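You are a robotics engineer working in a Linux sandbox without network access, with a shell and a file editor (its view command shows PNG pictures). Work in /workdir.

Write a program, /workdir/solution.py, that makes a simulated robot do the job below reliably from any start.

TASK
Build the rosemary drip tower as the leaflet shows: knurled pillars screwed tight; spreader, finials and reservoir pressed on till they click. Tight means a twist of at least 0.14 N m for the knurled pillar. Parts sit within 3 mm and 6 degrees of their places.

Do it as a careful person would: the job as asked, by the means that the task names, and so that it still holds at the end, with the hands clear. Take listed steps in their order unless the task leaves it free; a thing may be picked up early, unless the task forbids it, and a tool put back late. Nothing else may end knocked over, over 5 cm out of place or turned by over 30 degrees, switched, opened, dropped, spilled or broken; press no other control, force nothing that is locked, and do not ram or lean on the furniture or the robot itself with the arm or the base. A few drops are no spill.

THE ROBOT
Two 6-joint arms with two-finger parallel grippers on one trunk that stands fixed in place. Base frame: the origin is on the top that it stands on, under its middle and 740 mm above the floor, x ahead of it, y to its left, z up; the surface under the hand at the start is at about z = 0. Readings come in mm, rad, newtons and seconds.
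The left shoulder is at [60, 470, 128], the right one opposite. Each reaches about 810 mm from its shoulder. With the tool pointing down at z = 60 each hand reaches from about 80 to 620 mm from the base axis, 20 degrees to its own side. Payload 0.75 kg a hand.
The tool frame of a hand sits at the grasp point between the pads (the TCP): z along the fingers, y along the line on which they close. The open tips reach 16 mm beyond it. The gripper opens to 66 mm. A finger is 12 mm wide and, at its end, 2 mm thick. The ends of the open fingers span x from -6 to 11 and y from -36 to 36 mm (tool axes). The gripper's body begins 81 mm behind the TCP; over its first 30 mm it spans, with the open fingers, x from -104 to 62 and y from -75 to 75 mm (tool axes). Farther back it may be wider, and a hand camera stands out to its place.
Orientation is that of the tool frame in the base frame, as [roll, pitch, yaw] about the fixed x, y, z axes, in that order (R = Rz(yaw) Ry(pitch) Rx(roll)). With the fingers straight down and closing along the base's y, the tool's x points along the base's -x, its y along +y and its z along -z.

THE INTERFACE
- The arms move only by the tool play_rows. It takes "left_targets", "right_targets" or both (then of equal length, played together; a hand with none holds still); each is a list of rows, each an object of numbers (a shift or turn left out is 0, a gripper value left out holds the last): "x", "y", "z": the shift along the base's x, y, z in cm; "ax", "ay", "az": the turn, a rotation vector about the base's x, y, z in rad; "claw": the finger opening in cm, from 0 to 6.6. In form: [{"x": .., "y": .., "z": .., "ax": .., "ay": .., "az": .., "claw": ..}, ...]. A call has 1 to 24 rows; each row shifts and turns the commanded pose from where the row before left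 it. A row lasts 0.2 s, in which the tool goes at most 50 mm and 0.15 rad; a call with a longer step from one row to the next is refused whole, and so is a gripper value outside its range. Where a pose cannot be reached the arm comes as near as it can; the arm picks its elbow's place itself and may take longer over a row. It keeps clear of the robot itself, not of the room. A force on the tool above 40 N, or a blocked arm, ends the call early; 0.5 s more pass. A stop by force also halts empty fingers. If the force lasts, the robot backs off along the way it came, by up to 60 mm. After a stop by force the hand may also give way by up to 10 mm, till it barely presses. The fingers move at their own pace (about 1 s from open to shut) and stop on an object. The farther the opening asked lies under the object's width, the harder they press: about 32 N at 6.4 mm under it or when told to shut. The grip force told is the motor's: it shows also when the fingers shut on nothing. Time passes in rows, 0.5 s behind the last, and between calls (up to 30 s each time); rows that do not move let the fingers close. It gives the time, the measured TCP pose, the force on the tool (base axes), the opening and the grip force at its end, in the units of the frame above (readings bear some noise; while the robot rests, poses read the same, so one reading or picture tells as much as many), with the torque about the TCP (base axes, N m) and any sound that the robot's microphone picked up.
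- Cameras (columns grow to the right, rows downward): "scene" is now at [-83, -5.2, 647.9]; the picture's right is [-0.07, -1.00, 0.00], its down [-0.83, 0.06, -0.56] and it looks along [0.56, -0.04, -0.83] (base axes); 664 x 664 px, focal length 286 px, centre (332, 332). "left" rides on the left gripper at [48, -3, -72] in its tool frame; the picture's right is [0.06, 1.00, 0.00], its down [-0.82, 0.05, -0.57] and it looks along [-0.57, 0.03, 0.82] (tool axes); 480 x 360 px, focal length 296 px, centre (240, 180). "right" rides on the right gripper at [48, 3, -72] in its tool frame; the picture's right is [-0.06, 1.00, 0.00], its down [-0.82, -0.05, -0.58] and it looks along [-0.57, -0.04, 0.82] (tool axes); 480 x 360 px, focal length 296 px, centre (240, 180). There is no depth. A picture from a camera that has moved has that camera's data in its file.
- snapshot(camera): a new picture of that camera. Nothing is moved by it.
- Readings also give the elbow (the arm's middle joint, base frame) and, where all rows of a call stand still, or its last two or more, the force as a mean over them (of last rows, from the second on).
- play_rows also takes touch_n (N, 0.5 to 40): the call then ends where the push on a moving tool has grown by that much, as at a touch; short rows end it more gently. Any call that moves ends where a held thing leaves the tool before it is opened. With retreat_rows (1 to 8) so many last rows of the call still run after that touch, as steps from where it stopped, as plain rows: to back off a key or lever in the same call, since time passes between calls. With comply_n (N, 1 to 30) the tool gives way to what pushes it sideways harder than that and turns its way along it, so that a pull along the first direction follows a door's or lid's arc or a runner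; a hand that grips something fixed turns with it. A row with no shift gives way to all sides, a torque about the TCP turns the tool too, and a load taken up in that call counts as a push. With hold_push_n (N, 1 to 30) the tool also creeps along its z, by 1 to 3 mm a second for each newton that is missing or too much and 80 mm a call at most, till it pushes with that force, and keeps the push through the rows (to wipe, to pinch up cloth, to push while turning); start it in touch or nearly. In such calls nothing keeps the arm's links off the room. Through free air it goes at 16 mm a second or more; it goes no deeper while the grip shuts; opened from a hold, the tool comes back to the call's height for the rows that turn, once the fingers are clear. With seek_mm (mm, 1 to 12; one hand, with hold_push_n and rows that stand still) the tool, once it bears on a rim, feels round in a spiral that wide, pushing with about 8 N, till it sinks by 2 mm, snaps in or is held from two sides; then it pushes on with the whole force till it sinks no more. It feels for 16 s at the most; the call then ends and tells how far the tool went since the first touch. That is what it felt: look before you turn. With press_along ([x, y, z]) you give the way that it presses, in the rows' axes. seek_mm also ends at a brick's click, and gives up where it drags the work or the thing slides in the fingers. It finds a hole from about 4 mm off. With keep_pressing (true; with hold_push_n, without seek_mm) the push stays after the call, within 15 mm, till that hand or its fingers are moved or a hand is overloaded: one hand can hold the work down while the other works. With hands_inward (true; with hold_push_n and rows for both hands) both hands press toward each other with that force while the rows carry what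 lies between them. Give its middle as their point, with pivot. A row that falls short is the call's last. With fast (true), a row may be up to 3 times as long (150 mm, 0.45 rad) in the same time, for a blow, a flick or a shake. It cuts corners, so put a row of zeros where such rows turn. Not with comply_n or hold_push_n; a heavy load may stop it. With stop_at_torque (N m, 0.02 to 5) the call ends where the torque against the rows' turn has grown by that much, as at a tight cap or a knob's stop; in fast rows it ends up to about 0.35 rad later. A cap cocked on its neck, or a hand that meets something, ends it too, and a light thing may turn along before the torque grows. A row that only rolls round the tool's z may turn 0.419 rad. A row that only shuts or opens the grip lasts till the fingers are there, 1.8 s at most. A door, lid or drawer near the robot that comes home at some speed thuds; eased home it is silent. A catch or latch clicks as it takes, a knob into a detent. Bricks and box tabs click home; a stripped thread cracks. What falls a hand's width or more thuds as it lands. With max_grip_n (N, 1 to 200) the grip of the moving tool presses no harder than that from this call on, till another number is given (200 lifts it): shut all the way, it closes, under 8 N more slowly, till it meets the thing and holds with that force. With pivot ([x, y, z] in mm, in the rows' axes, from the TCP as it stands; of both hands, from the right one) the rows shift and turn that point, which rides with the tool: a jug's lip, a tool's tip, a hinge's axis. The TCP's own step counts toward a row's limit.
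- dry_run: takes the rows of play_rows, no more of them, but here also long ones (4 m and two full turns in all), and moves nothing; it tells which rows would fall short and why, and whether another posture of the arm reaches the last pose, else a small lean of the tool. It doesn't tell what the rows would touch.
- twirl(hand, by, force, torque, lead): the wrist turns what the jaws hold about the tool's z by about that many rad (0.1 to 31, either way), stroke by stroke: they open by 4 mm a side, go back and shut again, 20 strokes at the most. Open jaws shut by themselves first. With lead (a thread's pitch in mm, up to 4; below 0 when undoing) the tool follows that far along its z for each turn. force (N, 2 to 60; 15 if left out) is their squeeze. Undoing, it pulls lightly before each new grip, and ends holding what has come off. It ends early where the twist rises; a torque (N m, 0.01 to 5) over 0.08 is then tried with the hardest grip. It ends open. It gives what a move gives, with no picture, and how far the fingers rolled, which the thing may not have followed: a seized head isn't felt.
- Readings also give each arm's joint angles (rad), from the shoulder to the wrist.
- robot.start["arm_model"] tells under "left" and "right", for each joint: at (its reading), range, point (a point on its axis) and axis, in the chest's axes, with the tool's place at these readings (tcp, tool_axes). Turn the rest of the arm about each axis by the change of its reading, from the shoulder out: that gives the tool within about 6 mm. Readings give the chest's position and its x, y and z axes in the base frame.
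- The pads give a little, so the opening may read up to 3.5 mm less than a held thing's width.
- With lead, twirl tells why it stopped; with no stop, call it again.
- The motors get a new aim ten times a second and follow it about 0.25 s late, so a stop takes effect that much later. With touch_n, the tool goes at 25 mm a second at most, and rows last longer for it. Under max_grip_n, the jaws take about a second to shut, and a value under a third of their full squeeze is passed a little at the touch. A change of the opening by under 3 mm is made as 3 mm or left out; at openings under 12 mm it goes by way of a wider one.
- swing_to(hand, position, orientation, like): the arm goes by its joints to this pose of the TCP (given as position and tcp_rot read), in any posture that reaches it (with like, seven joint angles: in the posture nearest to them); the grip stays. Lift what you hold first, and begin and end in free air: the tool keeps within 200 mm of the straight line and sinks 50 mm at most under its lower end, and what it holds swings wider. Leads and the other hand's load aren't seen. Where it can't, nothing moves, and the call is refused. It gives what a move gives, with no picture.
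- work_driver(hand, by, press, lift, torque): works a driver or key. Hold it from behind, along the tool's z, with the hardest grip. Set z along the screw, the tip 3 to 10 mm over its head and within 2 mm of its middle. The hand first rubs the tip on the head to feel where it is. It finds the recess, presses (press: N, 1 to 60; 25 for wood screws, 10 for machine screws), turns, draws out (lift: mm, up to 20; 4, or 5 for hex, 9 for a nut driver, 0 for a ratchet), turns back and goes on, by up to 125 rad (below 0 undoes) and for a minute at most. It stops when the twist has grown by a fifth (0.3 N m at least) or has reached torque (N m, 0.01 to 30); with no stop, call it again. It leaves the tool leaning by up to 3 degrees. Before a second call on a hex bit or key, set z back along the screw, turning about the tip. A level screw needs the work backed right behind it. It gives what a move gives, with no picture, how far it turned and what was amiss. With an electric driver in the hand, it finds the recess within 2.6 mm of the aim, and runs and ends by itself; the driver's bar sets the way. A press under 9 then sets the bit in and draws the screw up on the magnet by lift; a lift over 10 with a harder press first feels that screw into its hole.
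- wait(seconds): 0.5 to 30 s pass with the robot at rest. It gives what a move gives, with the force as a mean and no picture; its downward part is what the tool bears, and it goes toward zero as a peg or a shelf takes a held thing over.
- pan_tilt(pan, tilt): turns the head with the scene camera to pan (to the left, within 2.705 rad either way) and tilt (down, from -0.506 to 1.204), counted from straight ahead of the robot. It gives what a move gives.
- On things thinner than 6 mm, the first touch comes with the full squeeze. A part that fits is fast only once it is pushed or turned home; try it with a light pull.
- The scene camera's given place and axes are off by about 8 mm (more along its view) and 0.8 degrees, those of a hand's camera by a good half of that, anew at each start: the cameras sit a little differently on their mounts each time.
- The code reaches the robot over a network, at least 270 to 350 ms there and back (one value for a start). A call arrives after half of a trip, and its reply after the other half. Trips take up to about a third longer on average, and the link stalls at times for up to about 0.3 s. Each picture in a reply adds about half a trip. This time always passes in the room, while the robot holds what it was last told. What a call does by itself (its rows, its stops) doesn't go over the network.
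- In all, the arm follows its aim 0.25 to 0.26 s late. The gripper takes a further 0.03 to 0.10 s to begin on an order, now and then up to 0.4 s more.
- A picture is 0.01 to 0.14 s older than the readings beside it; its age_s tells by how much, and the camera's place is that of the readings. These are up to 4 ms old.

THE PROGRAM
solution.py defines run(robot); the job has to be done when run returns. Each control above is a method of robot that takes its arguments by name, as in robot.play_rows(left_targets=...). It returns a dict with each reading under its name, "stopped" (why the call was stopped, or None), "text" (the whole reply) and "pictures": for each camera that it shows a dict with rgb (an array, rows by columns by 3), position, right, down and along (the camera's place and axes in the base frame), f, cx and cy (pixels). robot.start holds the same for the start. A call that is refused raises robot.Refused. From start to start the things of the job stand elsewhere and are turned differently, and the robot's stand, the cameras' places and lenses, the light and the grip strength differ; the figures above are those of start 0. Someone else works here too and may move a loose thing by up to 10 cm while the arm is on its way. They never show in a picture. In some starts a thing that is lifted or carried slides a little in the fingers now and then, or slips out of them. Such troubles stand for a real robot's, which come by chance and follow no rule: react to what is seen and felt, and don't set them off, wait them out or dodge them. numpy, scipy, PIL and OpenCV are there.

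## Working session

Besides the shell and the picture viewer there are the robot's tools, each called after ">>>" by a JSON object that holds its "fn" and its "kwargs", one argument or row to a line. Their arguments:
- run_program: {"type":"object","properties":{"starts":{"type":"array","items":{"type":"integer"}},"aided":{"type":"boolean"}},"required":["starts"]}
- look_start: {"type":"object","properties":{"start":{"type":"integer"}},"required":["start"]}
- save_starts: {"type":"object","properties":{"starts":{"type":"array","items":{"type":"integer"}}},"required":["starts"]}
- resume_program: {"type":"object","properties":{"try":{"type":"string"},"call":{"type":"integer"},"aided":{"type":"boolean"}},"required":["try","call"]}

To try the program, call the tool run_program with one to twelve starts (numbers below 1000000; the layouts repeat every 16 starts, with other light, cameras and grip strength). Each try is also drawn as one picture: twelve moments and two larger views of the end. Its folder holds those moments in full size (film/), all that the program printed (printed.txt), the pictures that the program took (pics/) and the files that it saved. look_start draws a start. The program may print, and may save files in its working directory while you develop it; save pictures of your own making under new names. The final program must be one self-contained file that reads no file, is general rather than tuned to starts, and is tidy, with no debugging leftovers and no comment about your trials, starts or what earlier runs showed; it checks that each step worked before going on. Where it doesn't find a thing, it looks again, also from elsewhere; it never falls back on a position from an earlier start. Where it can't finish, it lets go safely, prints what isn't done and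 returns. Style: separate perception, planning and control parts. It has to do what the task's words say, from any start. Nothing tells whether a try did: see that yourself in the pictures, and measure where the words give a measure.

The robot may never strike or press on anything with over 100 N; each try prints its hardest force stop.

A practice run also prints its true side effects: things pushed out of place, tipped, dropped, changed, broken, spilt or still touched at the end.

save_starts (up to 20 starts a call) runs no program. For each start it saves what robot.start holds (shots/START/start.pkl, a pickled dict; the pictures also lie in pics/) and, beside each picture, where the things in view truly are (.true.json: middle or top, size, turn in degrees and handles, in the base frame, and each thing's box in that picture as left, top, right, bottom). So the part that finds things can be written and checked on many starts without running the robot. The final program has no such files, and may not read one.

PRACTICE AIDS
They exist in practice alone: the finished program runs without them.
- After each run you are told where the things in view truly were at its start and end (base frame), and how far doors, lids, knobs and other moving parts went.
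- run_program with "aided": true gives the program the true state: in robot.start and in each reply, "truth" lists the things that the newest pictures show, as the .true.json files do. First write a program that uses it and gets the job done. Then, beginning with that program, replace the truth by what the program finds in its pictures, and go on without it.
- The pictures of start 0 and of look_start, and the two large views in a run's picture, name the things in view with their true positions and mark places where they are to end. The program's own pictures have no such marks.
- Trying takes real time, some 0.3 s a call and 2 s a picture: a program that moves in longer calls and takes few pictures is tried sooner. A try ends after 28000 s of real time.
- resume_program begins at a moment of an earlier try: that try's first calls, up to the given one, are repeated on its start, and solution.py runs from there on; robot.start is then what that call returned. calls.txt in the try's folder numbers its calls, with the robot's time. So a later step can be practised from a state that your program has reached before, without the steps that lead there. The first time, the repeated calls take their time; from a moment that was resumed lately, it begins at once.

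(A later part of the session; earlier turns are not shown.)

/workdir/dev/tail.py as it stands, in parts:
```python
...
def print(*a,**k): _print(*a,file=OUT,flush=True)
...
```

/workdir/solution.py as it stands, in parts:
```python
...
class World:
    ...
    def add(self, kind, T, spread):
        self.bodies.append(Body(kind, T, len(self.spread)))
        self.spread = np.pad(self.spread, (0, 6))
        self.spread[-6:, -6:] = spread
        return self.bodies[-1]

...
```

```bash
cd /workdir && cat > /tmp/unused.py <<'E'
import ast,re,collections
src=open('solution.py').read(); t=ast.parse(src)
names=collections.Counter(re.findall(r'[A-Za-z_][A-Za-z_0-9]*',src))
defs=set()
for n in ast.walk(t):
    if isinstance(n,(ast.FunctionDef,ast.ClassDef)): defs.add(n.name)
for n in t.body:
    if isinstance(n,ast.Assign):
        for x in ast.walk(n):
            if isinstance(x,ast.Name) and isinstance(x.ctx,ast.Store): defs.add(x.id)
    if isinstance(n,(ast.Import,ast.ImportFrom)):
        for a in n.names: defs.add((a.asname or a.name).split('.')[0])
print('unused',[d for d in defs if names[d]<2])
for f in ast.walk(t):
    if isinstance(f,ast.FunctionDef):
        st={x.id for x in ast.walk(f) if isinstance(x,ast.Name) and isinstance(x.ctx,ast.Store)}|{a.arg for a in f.args.args}
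        ld={x.id for x in ast.walk(f) if isinstance(x,ast.Name) and isinstance(x.ctx,ast.Load)}
        u=st-ld-{'_','self'}
        if u: print(f.name,u)
attrs=collections.Counter()
for x in ast.walk(t):
    if isinstance(x,ast.Attribute): attrs[(x.attr,isinstance(x.ctx,ast.Store))]+=1
print('attrs',[a for (a,s) in attrs if s and not attrs.get((a,False))])
E
python /tmp/unused.py; cp solution.py sol_v036.py; cat src/j_job.py
```

```text
unused ['PLUMB', 'wrap', '__len__', 'run']
press {'force'}
attrs []
class Arms(dict):
    """Both arms by their side; one works at a time."""

    @property
    def clicks(self):
        return sum(arm.clicks for arm in self.values())

    def park(self, but=None):
        for side, arm in self.items():
            if side != but and np.linalg.norm(difference(rest_pose(side), arm.hand.pose)) > 40:
                arm.travel(rest_pose(side))

    def call_on(self, side):
        self.park(but=side)
        return self[side]


# ======================================================================================
# Control: taking the cameras to where they can see
# ======================================================================================

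SURVEY_NEAR = [(inward * DEG, 260, 200, -25 * DEG) for inward in (-15, 22, 60, 97)]
SURVEY_FAR = [(inward * DEG, 390, 210, -10 * DEG) for inward in (82, 62, 42, 22, 2, -16)]
SECOND_SURVEY = [*[(inward * DEG, 290, 180, -8 * DEG, 65 * DEG) for inward in range(-30, 90, 28)],
                 *[(inward * DEG, 450, 160, 0, -40 * DEG) for inward in range(75, -10, -16)]]
BASE_VIEWS = [(0, -10 * DEG, 300), (50 * DEG, 5 * DEG, 230), (-50 * DEG, 5 * DEG, 230), (0, 32 * DEG, 270)]
CLOSE_VIEWS = [(-55 * DEG, 8 * DEG, 170), (0, -12 * DEG, 170), (55 * DEG, 8 * DEG, 170)]
SIDE_VIEWS = [(-45 * DEG, 22 * DEG, 150), (0, 30 * DEG, 150), (45 * DEG, 22 * DEG, 150)]
TOWER_VIEWS = [(0, 15 * DEG, 300), (35 * DEG, 15 * DEG, 300)]
WHOLE_VIEWS = [(-8 * DEG, 20 * DEG, 290), (25 * DEG, 20 * DEG, 290), (58 * DEG, 20 * DEG, 290)]
HIGH_VIEWS = [(-45 * DEG, 0, 400), (0, -10 * DEG, 400), (45 * DEG, 0, 400)]
# Farther out to either side than this stand other people's things, which may be that high.
OWN_PLACE, STRANGE_HEIGHT = 540, 140


class Scout:
    def __init__(self, arms, sight):
        self.arms, self.sight, self.world = arms, sight, sight.world

    def pictures_from(self, side, views):
        """Yields a picture from each view, taken higher up where something is in the way."""
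        arm = self.arms.call_on(side)
        for view in views:
            try:
                arm.travel(clear_view(Room(self.world, arm.hand, FULLY_OPEN), view))
                if arm.hand.opening < FULLY_OPEN - 6:
                    arm.open_to(FULLY_OPEN)
                yield self.sight.take(side)
            except Mishap as trouble:
                print(f"A view is left out: {trouble}.")

    def side_for(self, point):
        return min(SIDES, key=lambda side: abs(flat_distance(point, SHOULDER[side]) - 380))

    def pictures_of(self, point, views):
        side = self.side_for(point)
        unknown = [body.shape.height for body in self.world.bodies if body.lost]
        lowest = max([45 if abs(point[1]) < OWN_PLACE else STRANGE_HEIGHT, *unknown]) + 35
        pictures = list(self.pictures_from(side, [view_of(side, point, *view, lowest) for view in views]))
        self.sight.review(pictures)
        return pictures

    def glance_at_tower(self, side, base):
        """Sees where the tower stands now, for its base doesn't show from above the parts on it."""
        for picture in self.pictures_from(side, [view_of(side, base.middle + 25 * UP, *view, 120) for view in TOWER_VIEWS]):
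            match = self.sight.study(picture, base, BASE_SLID)
            if match and match.support > FAINT:
                return
        base.doubtful = True
        self.locate_tower(base)

    def locate_tower(self, base):
        """Finds a tower that has been moved: if need be from above, but first without moving an arm."""
        if not self.sight.find_tower([self.sight.take(camera) for camera in (*SIDES, "scene")], base):
            side = self.side_for(base.middle)
            top = max(body.pose[2, 3] + body.shape.height for body in self.world.present() if body.root is base)
            pictures = list(self.pictures_from(side, [view_of(side, base.middle, *view, top + 60) for view in HIGH_VIEWS]))
            self.arms.park()
            if not self.sight.find_tower([*pictures, self.sight.take("scene")], base):
                raise Mishap("the tower is nowhere to be seen")

    def survey_tower(self, top):
        """Looks at the whole tower from all round, and tells how well each part shows where it should be."""
        middle = (top.root.middle + 2 * top.middle) / 3
        pictures = [picture for side in SIDES
                    for picture in self.pictures_from(side, [view_of(side, middle, *view, 120) for view in WHOLE_VIEWS])]
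        return self.sight.review_tower(pictures, top.root)

    def sweep(self, views):
        pictures = [picture for side in SIDES for picture in self.pictures_from(side, [sweep_view(side, *v) for v in views])]
        self.arms.park()
        pictures.append(self.sight.take("scene"))
        self.sight.review(pictures)
        return pictures

    def overview(self):
        """A picture of the scene that shows the base, for which the head turns if need be."""
        self.arms.park()
        for pan, tilt in ((0, 1.1), (0.4, 0.9), (-0.4, 0.9), (0, 0.8)):
            picture = self.sight.take("scene")
            if base := self.sight.find_base(picture):
                return picture, base
            self.sight.turn_head(pan, tilt)
        raise Mishap("the tower's base is nowhere to be seen")

    def survey(self):
        """Finds the base and the parts, and learns the arms' errors on the way."""
        overview, base = self.overview()
        leaflet = self.sight.find_leaflet(overview)
        close, wide = [], []
        for side in SIDES:
            wide += self.pictures_from(side, [sweep_view(side, *view) for view in SURVEY_NEAR])
            close += self.pictures_from(side, [view_of(side, base.middle, *view, 150) for view in BASE_VIEWS])
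            wide += self.pictures_from(side, [sweep_view(side, *view) for view in SURVEY_FAR])
        pictures = [*close, *wide, overview]
        self.sight.review(pictures)
        if leaflet:
            self.sight.track(overview, leaflet)
        self.sight.take_stock(pictures)
        self.clear_doubts(pictures)
        if not any(body.lost for body in self.world.bodies):
            self.sight.keep_backdrop(pictures)
        return base

    def floors(self, kind):
        tops = [body.pose[2, 3] + body.shape.solids[0].high[2] for body in self.world.present()
                if body.root.kind in ("base", "rack") and not body.shape.round]
        return list(dict.fromkeys([HOLDER_HEIGHTS.get(kind, 2), 2, *tops]))

    def inspect(self, body, point):
        """Takes a close look whether a lost body is near the point, and how it stands or lies."""
        pictures = self.pictures_of(point, BASE_VIEWS if body.shape.reach > 60 else CLOSE_VIEWS)
        floors = [floor for floor in self.floors(body.kind) if abs(point[2] - floor) < 70]
        found = self.sight.find(pictures, body.kind, floors, True, point) if pictures else []
        say("   inspect", body.kind, point, *[f"{s.middle} {tilt_of(s.pose) / DEG:.0f} {s.support:.2f}" for s in found[:2]])
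        if found and found[0].support > SEEN - 0.06:
            T, spread = self.sight.settled(found[0])
            self.world.put(body, nearest_spin(body.kind, T, body.pose), spread)
            self.sight.review(pictures, [body])
            body.inspected = True
        return not body.lost

    def search(self, body, earlier):
        """Looks for a lost body ever farther afield."""
        rounds = (lambda: earlier or self.pictures_of(body.middle * LEVEL, BASE_VIEWS[:3]),
                  lambda: self.sweep(SECOND_SURVEY), lambda: self.sweep(SURVEY_NEAR + SURVEY_FAR))
        for pictures in rounds:
            for sighting in self.sight.find(pictures(), body.kind, self.floors(body.kind), toppled=True)[:3]:
                if sighting.support > FAINT and self.inspect(body, sighting.middle):
                    return
        body.sought = True
        print(f"The {body.kind} is nowhere to be seen.")

    def clear_doubts(self, earlier=None):
        for body in self.world.bodies:
            if body.doubtful:
                body.lost, body.doubtful = True, False
                self.inspect(body, body.middle)
        for body in self.world.bodies:
            if body.lost and not body.sought:
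                self.search(body, earlier)


# ======================================================================================
# Control: taking a part and fitting it
# ======================================================================================

TIGHT, TAPS = 0.17, 16


class Fitter:
    """One arm at work, guided by its camera."""

    def __init__(self, arm, sight):
        self.arm, self.hand, self.sight, self.world = arm, arm.hand, sight, sight.world

    def expect(self, body, *slacks, least=GONE):
        """Brings the body's pose up to date from a new picture, which has to show it."""
        match = self.sight.look(self.arm.side, body, *slacks)
        if match and match.support < least:
            raise Mishap(f"the {body.kind} is not where it should be")

    def pick(self, body, carry):
        arm, grip = self.arm, inverse(body.pose) @ carry.pick
        arm.travel(backed(carry.pick, STAND_OFF))
        arm.open_to(carry.grip.opening)
        body.doubtful = True
        self.expect(body, PART_SLID)
        arm.glide(backed(body.pose @ grip, 28))
        self.expect(body, PART_SLID, least=GONE if body.inspected else SEEN - 0.1)
        arm.glide(backed(body.pose @ grip, 4), 6)
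        arm.settle(body.pose @ grip, 1.0)
        if not arm.shut_on(carry.grip.width, GENTLE_GRIPS.get(body.kind, FULL_GRIP)):
            raise Mishap(f"the fingers did not shut on the {body.kind}")
        say("  width", self.hand.opening, carry.grip.width, arm.miss(body.pose @ grip), arm.reply[f"{arm.side}_grasp_force"])
        self.world.grasp(body, self.hand)
        arm.load, body.doubtful = body, False
        arm.glide(raised(self.hand.pose, PICK_LIFT), 7)
        self.expect(body, ASKEW, FAR_ASKEW)

    def place(self, seat):
        arm, body, step = self.arm, self.arm.load, seat.step
        room = Room(self.world, self.hand, arm.release_opening, but=[body])
        cost, tool = best_stop(room, seat.pose @ spins(body.kind) @ inverse(body.local), seat.clearing, 35)
        if cost == np.inf:
            raise Mishap(f"the {body.kind} cannot be fitted as it is held")
        spin = inverse(seat.pose) @ tool @ body.local
        say("  place cost", round(cost, 1), self.hand.readings_for(tool))

        def goal():
            return seat.pose @ spin @ inverse(body.local)

        arm.travel(raised(goal(), seat.clearing + 12))
        self.expect(body, ASKEW, FAR_ASKEW)
        if seat.base.doubtful:
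            raise Mishap("the tower is not where it should be")
        arm.glide(raised(goal(), seat.clearing))
        arm.glide(raised(goal(), step.depth + 7), 8)
        height = self.insert(goal, seat)
        arm.let_go()
        self.world.put(body, raised(seat.pose, max(height, 0) * step.drags), SEATED, seat.carrier)
        self.world.loosen(body.root, JOSTLED)

    def insert(self, goal, seat):
        """Lowers the part onto its host and tells how high it stays. Where it lands on a rim, it tries a little aside."""
        arm, step, guess, drift = self.arm, seat.step, Guess(np.zeros(3)), np.zeros(3)
        level, engaged = step.depth - 1, step.depth - 3.5
        for tap in range(TAPS):
            self.expect(arm.load, ASKEW, FAR_ASKEW)
            aim = guess.best() - drift
            line = shifted(goal(), aim)
            arm.settle(raised(line, level + 3.5), 0.5, 1.0)
            reached = aim + arm.lower(line, engaged if step.drags or tap % 4 == 3 else 0)
            say("    tap", guess.best()[:2], reached)
            if reached[2] < (engaged - 1 if step.drags else min(1.8 + tap / 3, 0.4 * step.depth, 4)):
                return reached[2]
            if reached[2] < level - 2:
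                guess = Guess(guess.best())
            guess.missed(reached)
            drift += 0.35 * (np.clip(reached - aim, -2, 2) * LEVEL - drift)
            level = reached[2]
            arm.glide(raised(self.hand.pose, 4))
            self.world.loosen(seat.base, JOSTLED / 12)
        raise Mishap(f"the {arm.load.kind} does not go in")

    def shift(self, body, carry, step):
        """Takes a fitted part's weight off its seat and moves it a step aside, within the play of the joints below."""
        arm, grip = self.arm, inverse(upright(body.pose)) @ carry.pick
        arm.travel(backed(carry.pick, STAND_OFF))
        arm.open_to(carry.grip.opening)
        for distance in (28, 4):
            self.expect(body)
            line = upright(body.pose) @ grip
            arm.glide(backed(line, distance), 6)
        arm.settle(line)
        if not arm.shut_on(carry.grip.width, LIGHT_GRIP):
            raise Mishap(f"the fingers did not shut on the {body.kind}")
        across = line[:3, 1]
        goal = shifted(self.hand.pose, step + UP - across * (across @ arm.miss(line)))
        say("  shift", step, "width", self.hand.opening, "miss", arm.miss(line), "across", across)
        arm.settle(goal, 0.4, 0.7)
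        say("  shifted", arm.miss(goal))
        arm.open_to(carry.grip.opening)
        arm.glide(backed(self.hand.pose, 35), 8)

    def set_down(self, tool):
        """Leaves the part on the table, going by feel."""
        arm, body = self.arm, self.arm.load
        arm.travel(raised(tool, PICK_LIFT))
        arm.glide(raised(tool, 12), 6)
        arm.lower(raised(tool, -1))
        body.doubtful = True
        arm.let_go()

    def withdraw(self):
        """Gets the hand clear and empty after a mishap."""
        arm, body = self.arm, self.arm.load
        arm.await_fingers()
        if body and self.hand.opening > 3:
            arm.glide(raised(self.hand.pose, 55 * (self.hand.pose[2, 3] < 330)), 5)
            self.set_down(plan_set_down(self.world, self.hand, body))
        else:
            if body:
                body.lost = True
            arm.let_go()

    def press(self, body, tool, travel):
        """Pushes a part ever harder with the fingertips till it clicks, or rests after that travel; tells how far it went."""
        arm, clicks, sunk = self.arm, self.arm.clicks, -np.inf
        arm.travel(raised(body.pose @ tool, 22))
        self.sight.look(arm.side, body)
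        arm.open_to(PRESSES[body.kind][0])
        line = upright(body.pose) @ tool
        arm.settle(raised(line, 8))
        line = shifted(line, arm.lower(raised(line, -travel)) * LEVEL)
        with expecting_stop("force"):
            for force in arm.push(line, range(6, 34, 3)):
                say("   press", force, arm.miss(line), arm.reply[f"{arm.side}_wrist_force"], round(travel, 1))
                before, sunk = sunk, -arm.height_above(line)
                if arm.clicks > clicks or travel - 0.3 < sunk < before + 0.3 or np.linalg.norm(arm.miss(line)) > travel + 5:
                    break
        arm.ease_off()
        arm.glide(raised(line, 22), 8)
        arm.open_to(FULLY_OPEN)
        self.world.loosen(body.root, JOSTLED)
        return sunk

    def screw(self, pillar, grip):
        """Turns a pillar stroke by stroke, bearing on it so that the base stays, till the twist stops two strokes."""
        arm, hand, stops = self.arm, self.hand, 0
        arm.travel(backed(pillar.pose @ grip, STAND_OFF + 10))
        arm.open_to(40)
        for _ in range(9):
            self.sight.look(arm.side, pillar)
            arm.settle(upright(pillar.pose) @ grip, 0.8, 2)
            line, start = hand.pose, hand.q[5]
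            arm.open_to(0)
            arm.bear(line, 12)
            stops = (stops + 1) * arm.twist(0.9 if stops else 2.8 - start, TIGHT)
            say("  stroke", round(hand.q[5] - start, 2), arm.miss(line), arm.reply[f"{arm.side}_torque"], arm.reply[f"{arm.side}_wrist_force"])
            pillar.local[2, 3] = max(pillar.local[2, 3] - THREAD_PITCH * (hand.q[5] - start) / (2 * np.pi), BASE_TOP)
            arm.ease_off()
            arm.open_to(40)
            self.world.loosen(pillar.root, JOSTLED)
            if stops == 2:
                return arm.glide(backed(hand.pose, 60), 10)
            arm.roll(start - hand.q[5])
        raise Mishap("the pillar does not get tight")


# ======================================================================================
# The job
# ======================================================================================


ATTEMPTS, PLUMB = 8, 1.3


class Job:
    def __init__(self, robot):
        self.robot, self.world = robot, World()
        self.sight = Sight(robot, self.world)
        self.arms = Arms({side: Arm(robot, self.world, hand) for side, hand in self.world.hands.items()})
        self.scout = Scout(self.arms, self.sight)
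        self.at_work = Fitter(self.arms["left"], self.sight)
        self.tower, self.studs = {}, None

    def seat(self, step, number):
        hosts = self.tower[step.host]
        if step.count > len(hosts):
            return Seat(step, hosts, self.studs[number])
        return Seat(step, hosts if step.count < len(hosts) else [hosts[number]])

    def fitter(self, hand):
        self.at_work = Fitter(self.arms.call_on(hand.side), self.sight)
        return self.at_work

    def insist(self, action, *arguments):
        """Does an action; after a mishap it clears the hand, looks what has become of things and tries again."""
        base, mishap = self.tower["base"][0], None
        for _ in range(ATTEMPTS):
            try:
                if base.doubtful:
                    self.scout.locate_tower(base)
                if mishap:
                    self.at_work.withdraw()
                self.scout.clear_doubts()
                return action(*arguments)
            except Mishap as trouble:
                mishap = trouble
                print(f"Trying again: {mishap}.")
        raise mishap

    def fetch(self, seat, shunned):
        """Picks up a part for the seat. One that no hand can take straight there is first moved to a handier spot."""
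        kind = seat.step.kind
        loose = [body for body in self.world.all_of(kind) if not body.carrier and not body.lost]
        loose = [body for body in loose if seat.is_blocked_by(body)] or loose
        plans = [(carry, body) for body in loose
                 if (carry := plan_carry(self.world, body, body.pose, seat.pose, seat.clearing, shunned))]
        detours = plans or [(carry, body) for body in loose if (carry := plan_stopover(self.world, body, seat, shunned))]
        if not detours:
            shunned.clear()
            for body in self.world.all_of(kind):
                body.doubtful, body.sought = body in loose, False
            raise Mishap(f"no {kind} can be {'reached' if loose else 'found'}")
        carry, body = min(detours, key=lambda plan: plan[0].cost)
        say(body.kind, carry.hand.side, round(180 - tilt_of(carry.place) / DEG), "cost", round(carry.cost, 1), bool(plans))
        shunned.append((carry.hand.side, carry.pick))
        self.fitter(carry.hand).pick(body, carry)
        if not plans:
            self.at_work.set_down(carry.place)
            raise Mishap(f"the {body.kind} had to be moved first")
        return body

    def bring(self, seat, shunned):
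        body = self.fetch(seat, shunned)
        self.at_work.place(seat)
        self.check(body, seat)
        return body

    def check(self, body, seat):
        """Makes sure that a part sits in its seat; a first doubt is cleared up from other sides."""
        match = self.sight.look(self.at_work.arm.side, body, ASKEW)
        say("  seated", difference(body.pose, seat.pose)[:3], round(tilt_of(body.pose) / DEG, 1))
        if seat.holds(body) and match and match.support > GONE:
            return
        rivals = [body.pose] + [raised(seat.pose, height) for height in np.arange(0, seat.step.depth + 4, 10)]
        self.world.put(body, seat.pose, SEATED, seat.carrier)
        sighting = self.sight.reconsider(self.scout.pictures_of(body.middle, CLOSE_VIEWS), body, rivals)
        if sighting.support < GONE or not seat.holds(sighting):
            self.world.put(body, sighting.pose, ASKEW / 4)
            body.doubtful = sighting.support < FAINT
            raise Mishap(f"the {body.kind} does not sit right")
        body.local[2, 3] += max(sighting.pose[2, 3] - body.pose[2, 3], 0)

    def press(self, body, travel):
        self.world.put(body, upright(body.pose), SEATED, body.carrier)
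        hand, tool = plan_press(self.world, body)
        say("  press with", hand.side, round(180 - tilt_of(tool) / DEG))
        return self.fitter(hand).press(body, tool, travel)

    def click_home(self, body, seat, clicks):
        if self.arms.clicks == clicks:
            self.press(body, seat.step.travel + 4)
        if self.arms.clicks == clicks:
            raise Mishap(f"the {body.kind} did not click")
        body.local[2, 3] -= seat.step.travel

    def slide_home(self, body, seat):
        height = max(body.pose[2, 3] - seat.pose[2, 3], 0)
        sunk = self.press(body, height)
        body.local[2, 3] -= np.clip(sunk, -8, height)
        if sunk < height - 1.5:
            raise Mishap(f"the {body.kind} did not go home")

    def plug_home(self, body, seat):
        """A plug may stay askew till the full push lays its head flat."""
        self.press(body, max(body.pose[2, 3] - seat.pose[2, 3], 0) + 4)
        self.world.put(body, seat.pose, SEATED, seat.carrier)
        sighting = self.sight.measure(self.scout.pictures_of(body.middle, SIDE_VIEWS), body)
        if sighting.support < GONE or tilt_of(sighting.pose) > 3.5 * DEG or sighting.pose[2, 3] > seat.pose[2, 3] + 1.2:
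            body.local[2, 3] += max(sighting.pose[2, 3] - body.pose[2, 3], 0)
            raise Mishap(f"the {body.kind} does not sit flat")

    def screw_home(self, pillar):
        hand, grip = plan_twist(self.world, pillar)
        self.fitter(hand).screw(pillar, grip)

    def put_plumb(self, allowed, *kinds):
        """Moves the top parts of a stack till they stand within the allowed distance of the base's axis."""
        parts = [self.tower[kind][0] for kind in kinds]
        for tries_left in (4, 3, 2, 1, 0):
            self.scout.survey_tower(parts[0])
            offsets = np.array([(part.middle - part.root.middle) * LEVEL for part in parts])
            say("  plumb", offsets[:, :2].ravel(), "truth", true_offsets(parts))
            if np.linalg.norm(offsets, axis=1).max() < allowed:
                return
            carry = plan_shift(self.world, parts[0])
            if not (carry and tries_left):
                break
            self.fitter(carry.hand).shift(parts[0], carry, -offsets.mean(0))
        print(f"The {kinds[-1]} stays {np.linalg.norm(offsets[-1]):.1f} mm off the base's axis.")

    def fit(self, step, number):
        seat, clicks = self.seat(step, number), self.arms.clicks
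        self.insist(self.scout.glance_at_tower, self.at_work.arm.side, seat.base)
        body = self.insist(self.bring, seat, [])
        if step.fit == "screw":
            self.insist(self.screw_home, body)
        elif step.fit == "click":
            self.insist(self.click_home, body, seat, clicks)
        elif step.fit == "sleeve":
            self.insist(self.slide_home, body, seat)
        elif step.fit == "plug":
            self.insist(self.plug_home, body, seat)
        self.tower.setdefault(step.kind, []).append(body)
        if step.kind in STACKS:
            self.insist(self.put_plumb, *STACKS[step.kind])

    def prepare(self):
        """Looks around, and decides to begin with the stud that is farther from the pillars."""
        base = self.scout.survey()
        self.tower["base"], pillar = [base], self.world.all_of("knurled pillar")[0]
        self.studs = sorted((-SPAN, SPAN), key=lambda x: -flat_distance(apply(base.pose, (x, 0, 0)), pillar.middle))

    def build(self):
        self.prepare()
        for step in STEPS:
            for number in range(step.count):
                self.fit(step, number)

    def verify(self):
        """Makes sure that all parts still sit in their seats; those above the ring are in plain view."""
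        supports = self.insist(self.scout.survey_tower, self.tower["reservoir"][0])
        say("  verify", *[f"{b.kind[:3]}{100 * s:.0f}" for b, s in supports.items()])
        for body, support in supports.items():
            if support < (SEEN if body.middle[2] > self.tower["ring"][0].middle[2] else GONE) - 0.08:
                raise Mishap(f"the {body.kind} no longer shows in its seat")

    def stand_down(self):
        """Leaves both hands empty and clear of the tower."""
        for action in (self.at_work.withdraw, self.arms.park):
            try:
                action()
            except Mishap as trouble:
                print(f"While standing down: {trouble}.")

    def do(self):
        try:
            self.build()
            self.verify()
            self.insist(self.arms.park)
            print("The tower is built.")
        except Mishap as trouble:
            self.stand_down()
            missing = [step.kind for step in STEPS if len(self.tower.get(step.kind, ())) < step.count]
            print(f"Giving up: {trouble}. Not fitted: {', '.join(missing) or 'nothing'}.")


def run(robot):
    Job(robot).do()
```

>>> {"fn": "run_program", "kwargs": {
  "starts": [58,59,60,61,62,63]
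}}

```text
start 58: the program ran to its end; ended at 2082 s after 1416 calls; force stops 0; side effects: none; picture: runs/036_start58/film.png
truly, at the start (base frame, mm): tower base middle [227.0, -2.0, 17.0], turned -68.0 degrees; drip saucer middle [90.0, -139.0, 7.0], turned 176.0 degrees; beaker middle [298.0, -195.0, 26.0], turned -170.0 degrees; plain pillar middle [420.0, 155.0, 58.0], turned -90.0 degrees; plain pillar middle [345.0, 155.0, 58.0], turned -90.0 degrees; dark shelf middle [384.0, 20.0, 16.0], turned -88.0 degrees; pale shelf middle [460.0, 23.0, 16.0], turned -88.0 degrees; herb chamber middle [291.0, -476.0, 31.0], turned 141.0 degrees; stem filter middle [193.0, -326.0, 35.0], turned 163.0 degrees; rosemary basket middle [159.0, 204.0, 19.0], turned -39.0 degrees; drip nozzle middle [406.0, -254.0, 46.0], turned -84.0 degrees; sealing ring middle [513.0, 287.0, 4.0], turned 41.0 degrees; reservoir lid middle [551.0, -433.0, 8.0], turned 17.0 degrees; vent stopper middle [411.0, -314.0, 41.0], turned -84.0 degrees; knurled pillar middle [420.0, 295.0, 63.0], turned -90.0 degrees; finial middle [279.0, 265.0, 19.0], turned 8.0 degrees
truly, at the end (base frame, mm): tower base middle [227.0, -2.0, 17.0], turned -68.0 degrees; drip saucer middle [226.0, -3.0, 27.0], turned 176.0 degrees; beaker middle [226.0, -4.0, 51.0], turned -140.0 degrees; plain pillar middle [201.0, 61.0, 166.0], turned -119.0 degrees; plain pillar middle [252.0, -65.0, 166.0], turned -105.0 degrees; dark shelf middle [226.0, -3.0, 112.0], turned -68.0 degrees; pale shelf middle [226.0, -2.0, 202.0], turned -68.0 degrees; herb chamber middle [226.0, -3.0, 115.0], turned -115.0 degrees; stem filter middle [226.0, -2.0, 132.0], turned -151.0 degrees; rosemary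 basket middle [226.0, -3.0, 139.0], turned -53.0 degrees; drip nozzle middle [226.0, -1.0, 212.0], turned -39.0 degrees; sealing ring middle [226.0, -1.0, 220.0], turned -4.0 degrees; reservoir lid middle [228.0, -3.0, 283.0], turned 127.0 degrees; vent stopper middle [227.0, -2.0, 291.0], turned 13.0 degrees; knurled pillar middle [252.0, -66.0, 75.0], turned -149.0 degrees; finial middle [201.0, 61.0, 217.0], turned -22.0 degrees
Trying again: the stopper does not sit flat.
The stopper stays 6.8 mm off the base's axis.
Giving up: the lid no longer shows in its seat. Not fitted: nothing.

start 59: the program ran to its end; ended at 2001 s after 1364 calls; force stops 0; side effects: none; picture: runs/036_start59/film.png
truly, at the start (base frame, mm): tower base middle [201.0, -7.0, 17.0], turned 6.0 degrees; drip saucer middle [247.0, -205.0, 7.0], turned -35.0 degrees; beaker middle [218.0, -348.0, 26.0], turned 118.0 degrees; plain pillar middle [420.0, 155.0, 58.0], turned -90.0 degrees; plain pillar middle [345.0, 155.0, 58.0], turned -90.0 degrees; dark shelf middle [374.0, 1.0, 16.0], turned -97.0 degrees; pale shelf middle [450.0, -8.0, 16.0], turned -97.0 degrees; herb chamber middle [542.0, -299.0, 31.0], turned 37.0 degrees; stem filter middle [117.0, -146.0, 35.0], turned -105.0 degrees; rosemary basket middle [499.0, 341.0, 19.0], turned -156.0 degrees; drip nozzle middle [445.0, -254.0, 46.0], turned -85.0 degrees; sealing ring middle [119.0, 160.0, 4.0], turned -36.0 degrees; reservoir lid middle [329.0, -394.0, 8.0], turned -178.0 degrees; vent stopper middle [450.0, -314.0, 41.0], turned -85.0 degrees; knurled pillar middle [420.0, 295.0, 63.0], turned -90.0 degrees; finial middle [212.0, 358.0, 11.0], turned 75.0 degrees
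truly, at the end (base frame, mm): tower base middle [200.0, -7.0, 17.0], turned 5.0 degrees; drip saucer middle [200.0, -8.0, 27.0], turned -5.0 degrees; beaker middle [201.0, -9.0, 51.0], turned 163.0 degrees; plain pillar middle [268.0, 0.0, 166.0], turned -105.0 degrees; plain pillar middle [133.0, -14.0, 166.0], turned -165.0 degrees; dark shelf middle [201.0, -8.0, 112.0], turned 5.0 degrees; pale shelf middle [200.0, -7.0, 202.0], turned -174.0 degrees; herb chamber middle [200.0, -7.0, 115.0], turned 22.0 degrees; rosemary basket middle [200.0, -8.0, 139.0], turned 147.0 degrees; drip nozzle middle [200.0, -7.0, 212.0], turned -42.0 degrees; sealing ring middle [199.0, -7.0, 220.0], turned -6.0 degrees; reservoir lid middle [201.0, -8.0, 280.0], turned -119.0 degrees; vent stopper middle [201.0, -9.0, 288.0], turned -9.0 degrees; knurled pillar middle [268.0, -1.0, 75.0], turned -135.0 degrees; finial middle [268.0, 0.0, 217.0], turned -66.0 degrees; knurled pillar middle [133.0, -14.0, 75.0], turned -129.0 degrees
Trying again: the fingers did not shut on the ring.
The tower is built.

start 60: the program ran to its end; ended at 2414 s after 1489 calls; force stops 0; side effects: none; picture: runs/036_start60/film.png
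truly, at the start (base frame, mm): tower base middle [211.0, -20.0, 17.0], turned 167.0 degrees; drip saucer middle [325.0, -292.0, 7.0], turned 38.0 degrees; beaker middle [157.0, -165.0, 26.0], turned 124.0 degrees; plain pillar middle [420.0, 105.0, 58.0], turned -90.0 degrees; plain pillar middle [345.0, 105.0, 58.0], turned -90.0 degrees; dark shelf middle [371.0, -51.0, 16.0], turned -91.0 degrees; pale shelf middle [447.0, -52.0, 16.0], turned -91.0 degrees; herb chamber middle [366.0, -396.0, 31.0], turned -122.0 degrees; stem filter middle [170.0, -247.0, 35.0], turned -12.0 degrees; rosemary basket middle [140.0, 240.0, 19.0], turned 66.0 degrees; drip nozzle middle [455.0, -315.0, 46.0], turned -90.0 degrees; sealing ring middle [183.0, 323.0, 4.0], turned 90.0 degrees; reservoir lid middle [639.0, -341.0, 8.0], turned 40.0 degrees; vent stopper middle [455.0, -375.0, 41.0], turned -90.0 degrees; knurled pillar middle [420.0, 245.0, 63.0], turned -90.0 degrees; finial middle [420.0, 59.0, 11.0], turned 0.0 degrees
truly, at the end (base frame, mm): tower base middle [211.0, -21.0, 17.0], turned 167.0 degrees; drip saucer middle [210.0, -21.0, 27.0], turned 83.0 degrees; beaker middle [209.0, -21.0, 51.0], turned 125.0 degrees; plain pillar middle [144.0, -5.0, 166.0], turned -149.0 degrees; plain pillar middle [277.0, -36.0, 166.0], turned -105.0 degrees; dark shelf middle [211.0, -21.0, 112.0], turned 167.0 degrees; pale shelf middle [210.0, -21.0, 202.0], turned 167.0 degrees; herb chamber middle [210.0, -22.0, 115.0], turned -150.0 degrees; stem filter middle [210.0, -21.0, 132.0], turned -7.0 degrees; rosemary basket middle [211.0, -21.0, 139.0], turned 118.0 degrees; drip nozzle middle [209.0, -22.0, 212.0], turned -45.0 degrees; sealing ring middle [209.0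, -21.0, 220.0], turned -38.0 degrees; reservoir lid middle [208.0, -21.0, 280.0], turned 72.0 degrees; vent stopper middle [208.0, -21.0, 288.0], turned -32.0 degrees; knurled pillar middle [277.0, -36.0, 75.0], turned -117.0 degrees; finial middle [277.0, -36.0, 217.0], turned -15.0 degrees
Trying again: the beaker is not where it should be.
The nozzle stays 1.6 mm off the base's axis.
The stopper stays 3.0 mm off the base's axis.
The tower is built.

start 61: the program ran to its end; ended at 2084 s after 1354 calls; force stops 1, the hardest at 40 N; side effects: none; picture: runs/036_start61/film.png
truly, at the start (base frame, mm): tower base middle [287.0, -105.0, 17.0], turned -91.0 degrees; drip saucer middle [146.0, -173.0, 7.0], turned -177.0 degrees; beaker middle [297.0, -549.0, 26.0], turned -91.0 degrees; plain pillar middle [428.0, 47.0, 58.0], turned -92.0 degrees; plain pillar middle [353.0, 49.0, 58.0], turned -92.0 degrees; dark shelf middle [404.0, -110.0, 16.0], turned -90.0 degrees; pale shelf middle [480.0, -110.0, 16.0], turned -90.0 degrees; herb chamber middle [258.0, -278.0, 31.0], turned -173.0 degrees; stem filter middle [375.0, -272.0, 35.0], turned -165.0 degrees; rosemary basket middle [534.0, 269.0, 19.0], turned 29.0 degrees; drip nozzle middle [467.0, -406.0, 46.0], turned -90.0 degrees; sealing ring middle [137.0, 203.0, 4.0], turned 80.0 degrees; reservoir lid middle [216.0, -383.0, 8.0], turned 77.0 degrees; knurled pillar middle [432.0, 187.0, 63.0], turned -92.0 degrees; finial middle [196.0, 123.0, 11.0], turned 165.0 degrees; knurled pillar middle [430.0, 117.0, 63.0], turned -92.0 degrees
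truly, at the end (base frame, mm): tower base middle [286.0, -105.0, 17.0], turned -91.0 degrees; drip saucer middle [286.0, -104.0, 27.0], turned 169.0 degrees; beaker middle [285.0, -104.0, 51.0], turned -17.0 degrees; plain pillar middle [288.0, -37.0, 166.0], turned -120.0 degrees; plain pillar middle [285.0, -173.0, 166.0], turned -123.0 degrees; dark shelf middle [286.0, -106.0, 112.0], turned -91.0 degrees; pale shelf middle [286.0, -104.0, 202.0], turned -91.0 degrees; herb chamber middle [286.0, -105.0, 115.0], turned -112.0 degrees; rosemary basket middle [286.0, -105.0, 139.0], turned -48.0 degrees; drip nozzle middle [286.0, -105.0, 212.0], turned -45.0 degrees; reservoir lid middle [287.0, -105.0, 280.0], turned -28.0 degrees; vent stopper middle [286.0, -105.0, 288.0], turned -44.0 degrees; knurled pillar middle [285.0, -173.0, 75.0], turned -165.0 degrees; finial middle [285.0, -173.0, 217.0], turned 151.0 degrees; knurled pillar middle [288.0, -37.0, 75.0], turned -106.0 degrees; finial middle [288.0, -37.0, 217.0], turned -117.0 degrees
The tower is built.

start 62: the program ran to its end; ended at 1965 s after 1337 calls; force stops 1, the hardest at 40 N; side effects: none; picture: runs/036_start62/film.png
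truly, at the start (base frame, mm): tower base middle [165.0, -73.0, 17.0], turned -90.0 degrees; drip saucer middle [170.0, -318.0, 7.0], turned -160.0 degrees; beaker middle [70.0, -251.0, 26.0], turned 95.0 degrees; plain pillar middle [376.0, 192.0, 58.0], turned -88.0 degrees; plain pillar middle [301.0, 189.0, 58.0], turned -88.0 degrees; dark shelf middle [329.0, 44.0, 16.0], turned -85.0 degrees; pale shelf middle [405.0, 51.0, 16.0], turned -85.0 degrees; herb chamber middle [343.0, -397.0, 31.0], turned 154.0 degrees; stem filter middle [277.0, -99.0, 35.0], turned 18.0 degrees; rosemary basket middle [228.0, 71.0, 19.0], turned 167.0 degrees; drip nozzle middle [408.0, -180.0, 46.0], turned -81.0 degrees; sealing ring middle [439.0, 311.0, 4.0], turned -90.0 degrees; reservoir lid middle [305.0, -251.0, 8.0], turned 121.0 degrees; vent stopper middle [417.0, -239.0, 41.0], turned -81.0 degrees; knurled pillar middle [370.0, 332.0, 63.0], turned -88.0 degrees; finial middle [138.0, 312.0, 11.0], turned 39.0 degrees
truly, at the end (base frame, mm): tower base middle [165.0, -74.0, 17.0], turned -90.0 degrees; drip saucer middle [165.0, -72.0, 27.0], turned -144.0 degrees; beaker middle [165.0, -72.0, 51.0], turned 80.0 degrees; plain pillar middle [165.0, -6.0, 166.0], turned -118.0 degrees; plain pillar middle [165.0, -141.0, 166.0], turned -89.0 degrees; dark shelf middle [165.0, -73.0, 112.0], turned -90.0 degrees; pale shelf middle [164.0, -74.0, 202.0], turned -90.0 degrees; herb chamber middle [165.0, -72.0, 115.0], turned -131.0 degrees; stem filter middle [165.0, -73.0, 132.0], turned 3.0 degrees; rosemary basket middle [166.0, -73.0, 139.0], turned -119.0 degrees; drip nozzle middle [164.0, -75.0, 212.0], turned -52.0 degrees; sealing ring middle [164.0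, -75.0, 220.0], turned 179.0 degrees; reservoir lid middle [165.0, -74.0, 280.0], turned 150.0 degrees; vent stopper middle [165.0, -73.0, 288.0], turned -51.0 degrees; knurled pillar middle [165.0, -142.0, 75.0], turned -145.0 degrees; finial middle [165.0, -141.0, 217.0], turned 144.0 degrees
A view is left out: there is no room for the camera.
A view is left out: there is no room for the camera.
The tower is built.

start 63: the program ran to its end; ended at 2041 s after 1299 calls; force stops 1, the hardest at 40 N; side effects: none; picture: runs/036_start63/film.png
truly, at the start (base frame, mm): tower base middle [265.0, -5.0, 17.0], turned 92.0 degrees; drip saucer middle [305.0, -475.0, 7.0], turned -34.0 degrees; beaker middle [377.0, -232.0, 26.0], turned 171.0 degrees; plain pillar middle [420.0, 155.0, 58.0], turned -90.0 degrees; plain pillar middle [345.0, 155.0, 58.0], turned -90.0 degrees; dark shelf middle [381.0, 15.0, 16.0], turned -97.0 degrees; pale shelf middle [456.0, 6.0, 16.0], turned -97.0 degrees; herb chamber middle [160.0, -272.0, 31.0], turned 161.0 degrees; stem filter middle [278.0, -171.0, 35.0], turned -124.0 degrees; rosemary basket middle [515.0, 336.0, 19.0], turned 44.0 degrees; drip nozzle middle [465.0, -276.0, 46.0], turned -96.0 degrees; sealing ring middle [313.0, 295.0, 12.0], turned -113.0 degrees; reservoir lid middle [186.0, -167.0, 8.0], turned 131.0 degrees; vent stopper middle [459.0, -336.0, 41.0], turned -96.0 degrees; knurled pillar middle [420.0, 295.0, 63.0], turned -90.0 degrees; finial middle [114.0, 16.0, 11.0], turned -55.0 degrees
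truly, at the end (base frame, mm): tower base middle [264.0, -4.0, 17.0], turned 92.0 degrees; drip saucer middle [263.0, -5.0, 27.0], turned 42.0 degrees; beaker middle [262.0, -6.0, 51.0], turned -145.0 degrees; plain pillar middle [261.0, 63.0, 166.0], turned -105.0 degrees; plain pillar middle [266.0, -72.0, 166.0], turned -142.0 degrees; dark shelf middle [263.0, -5.0, 112.0], turned -88.0 degrees; pale shelf middle [263.0, -4.0, 202.0], turned -88.0 degrees; herb chamber middle [263.0, -5.0, 115.0], turned -163.0 degrees; rosemary basket middle [263.0, -5.0, 139.0], turned -1.0 degrees; drip nozzle middle [262.0, -3.0, 212.0], turned -66.0 degrees; sealing ring middle [263.0, -4.0, 220.0], turned -145.0 degrees; reservoir lid middle [262.0, -4.0, 280.0], turned 70.0 degrees; vent stopper middle [262.0, -5.0, 288.0], turned -19.0 degrees; knurled pillar middle [266.0, -72.0, 75.0], turned -132.0 degrees; finial middle [266.0, -72.0, 217.0], turned -9.0 degrees; knurled pillar middle [262.0, 64.0, 75.0], turned -133.0 degrees
The tower is built.
```

```bash
cd /workdir; ls runs/036_start58 runs/036_start58/film; ls runs/036_start58/pics | tail -90 | grep png | tr '\n' ' '; cat dev/calls.py; tail -5 runs/036_start58/calls.txt | cut -c1-300
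```

```text
runs/036_start58:
calls.txt
film
film.png
pics
printed.txt
solution.py

runs/036_start58/film:
00_0s.png
01_44s.png
02_123s.png
03_192s.png
04_304s.png
05_473s.png
06_720s.png
07_893s.png
08_1104s.png
09_1359s.png
10_1761s.png
11_2082s.png
721_right.png 723_right.png 726_left.png 729_left.png 731_left.png 740_left.png 742_left.png 745_left.png 766_left.png 769_left.png 772_left.png 774_left.png 780_left.png 782_left.png 785_left.png 808_left.png 811_left.png 814_left.png 816_left.png 822_left.png 824_left.png 827_left.png 848_left.png 850_left.png 853_left.png 855_left.png 864_left.png 866_left.png 869_left.png 883_left.png 886_right.png 912_right.png 916_left.png 918_left.png 924_left.png 926_left.png 929_left.png 941_left.png 943_left.png 963_left.png 967_right.png 969_right.png 976_right.png 978_right.png 981_right.png # calls.py RUN a b : calls with readings
exec(open('/workdir/dev/lib.py').read())
np.set_printoptions(precision=1)
LOG,_=runlog(sys.argv[1]); a,b=map(int,sys.argv[2:4])
for n,name,kw,o in LOG:
    if a<=n<=b:
        if name!='play_rows': print(n,name); continue
        side='left' if 'left_targets' in kw else 'right'; rows=kw[side+'_targets']
        d=np.array([[r.get(k,0)*10 for k in 'xyz'] for r in rows]).sum(0)
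        print(n,side[0],len(rows),d,np.array(o[side+'_position']),np.array(o[side+'_wrist_force']),o[side+'_width'],o[side+'_grasp_force'],{k:v for k,v in kw.items() if 'targets' not in k} or '',(o.get('stopped') or '')[:40],o.get('heard') or '')
1412 2073.2 s play_rows
1413 2074.4 s play_rows
1414 2075.4 s play_rows
1415 2077.2 s play_rows
1416 2082.2 s play_rows
```

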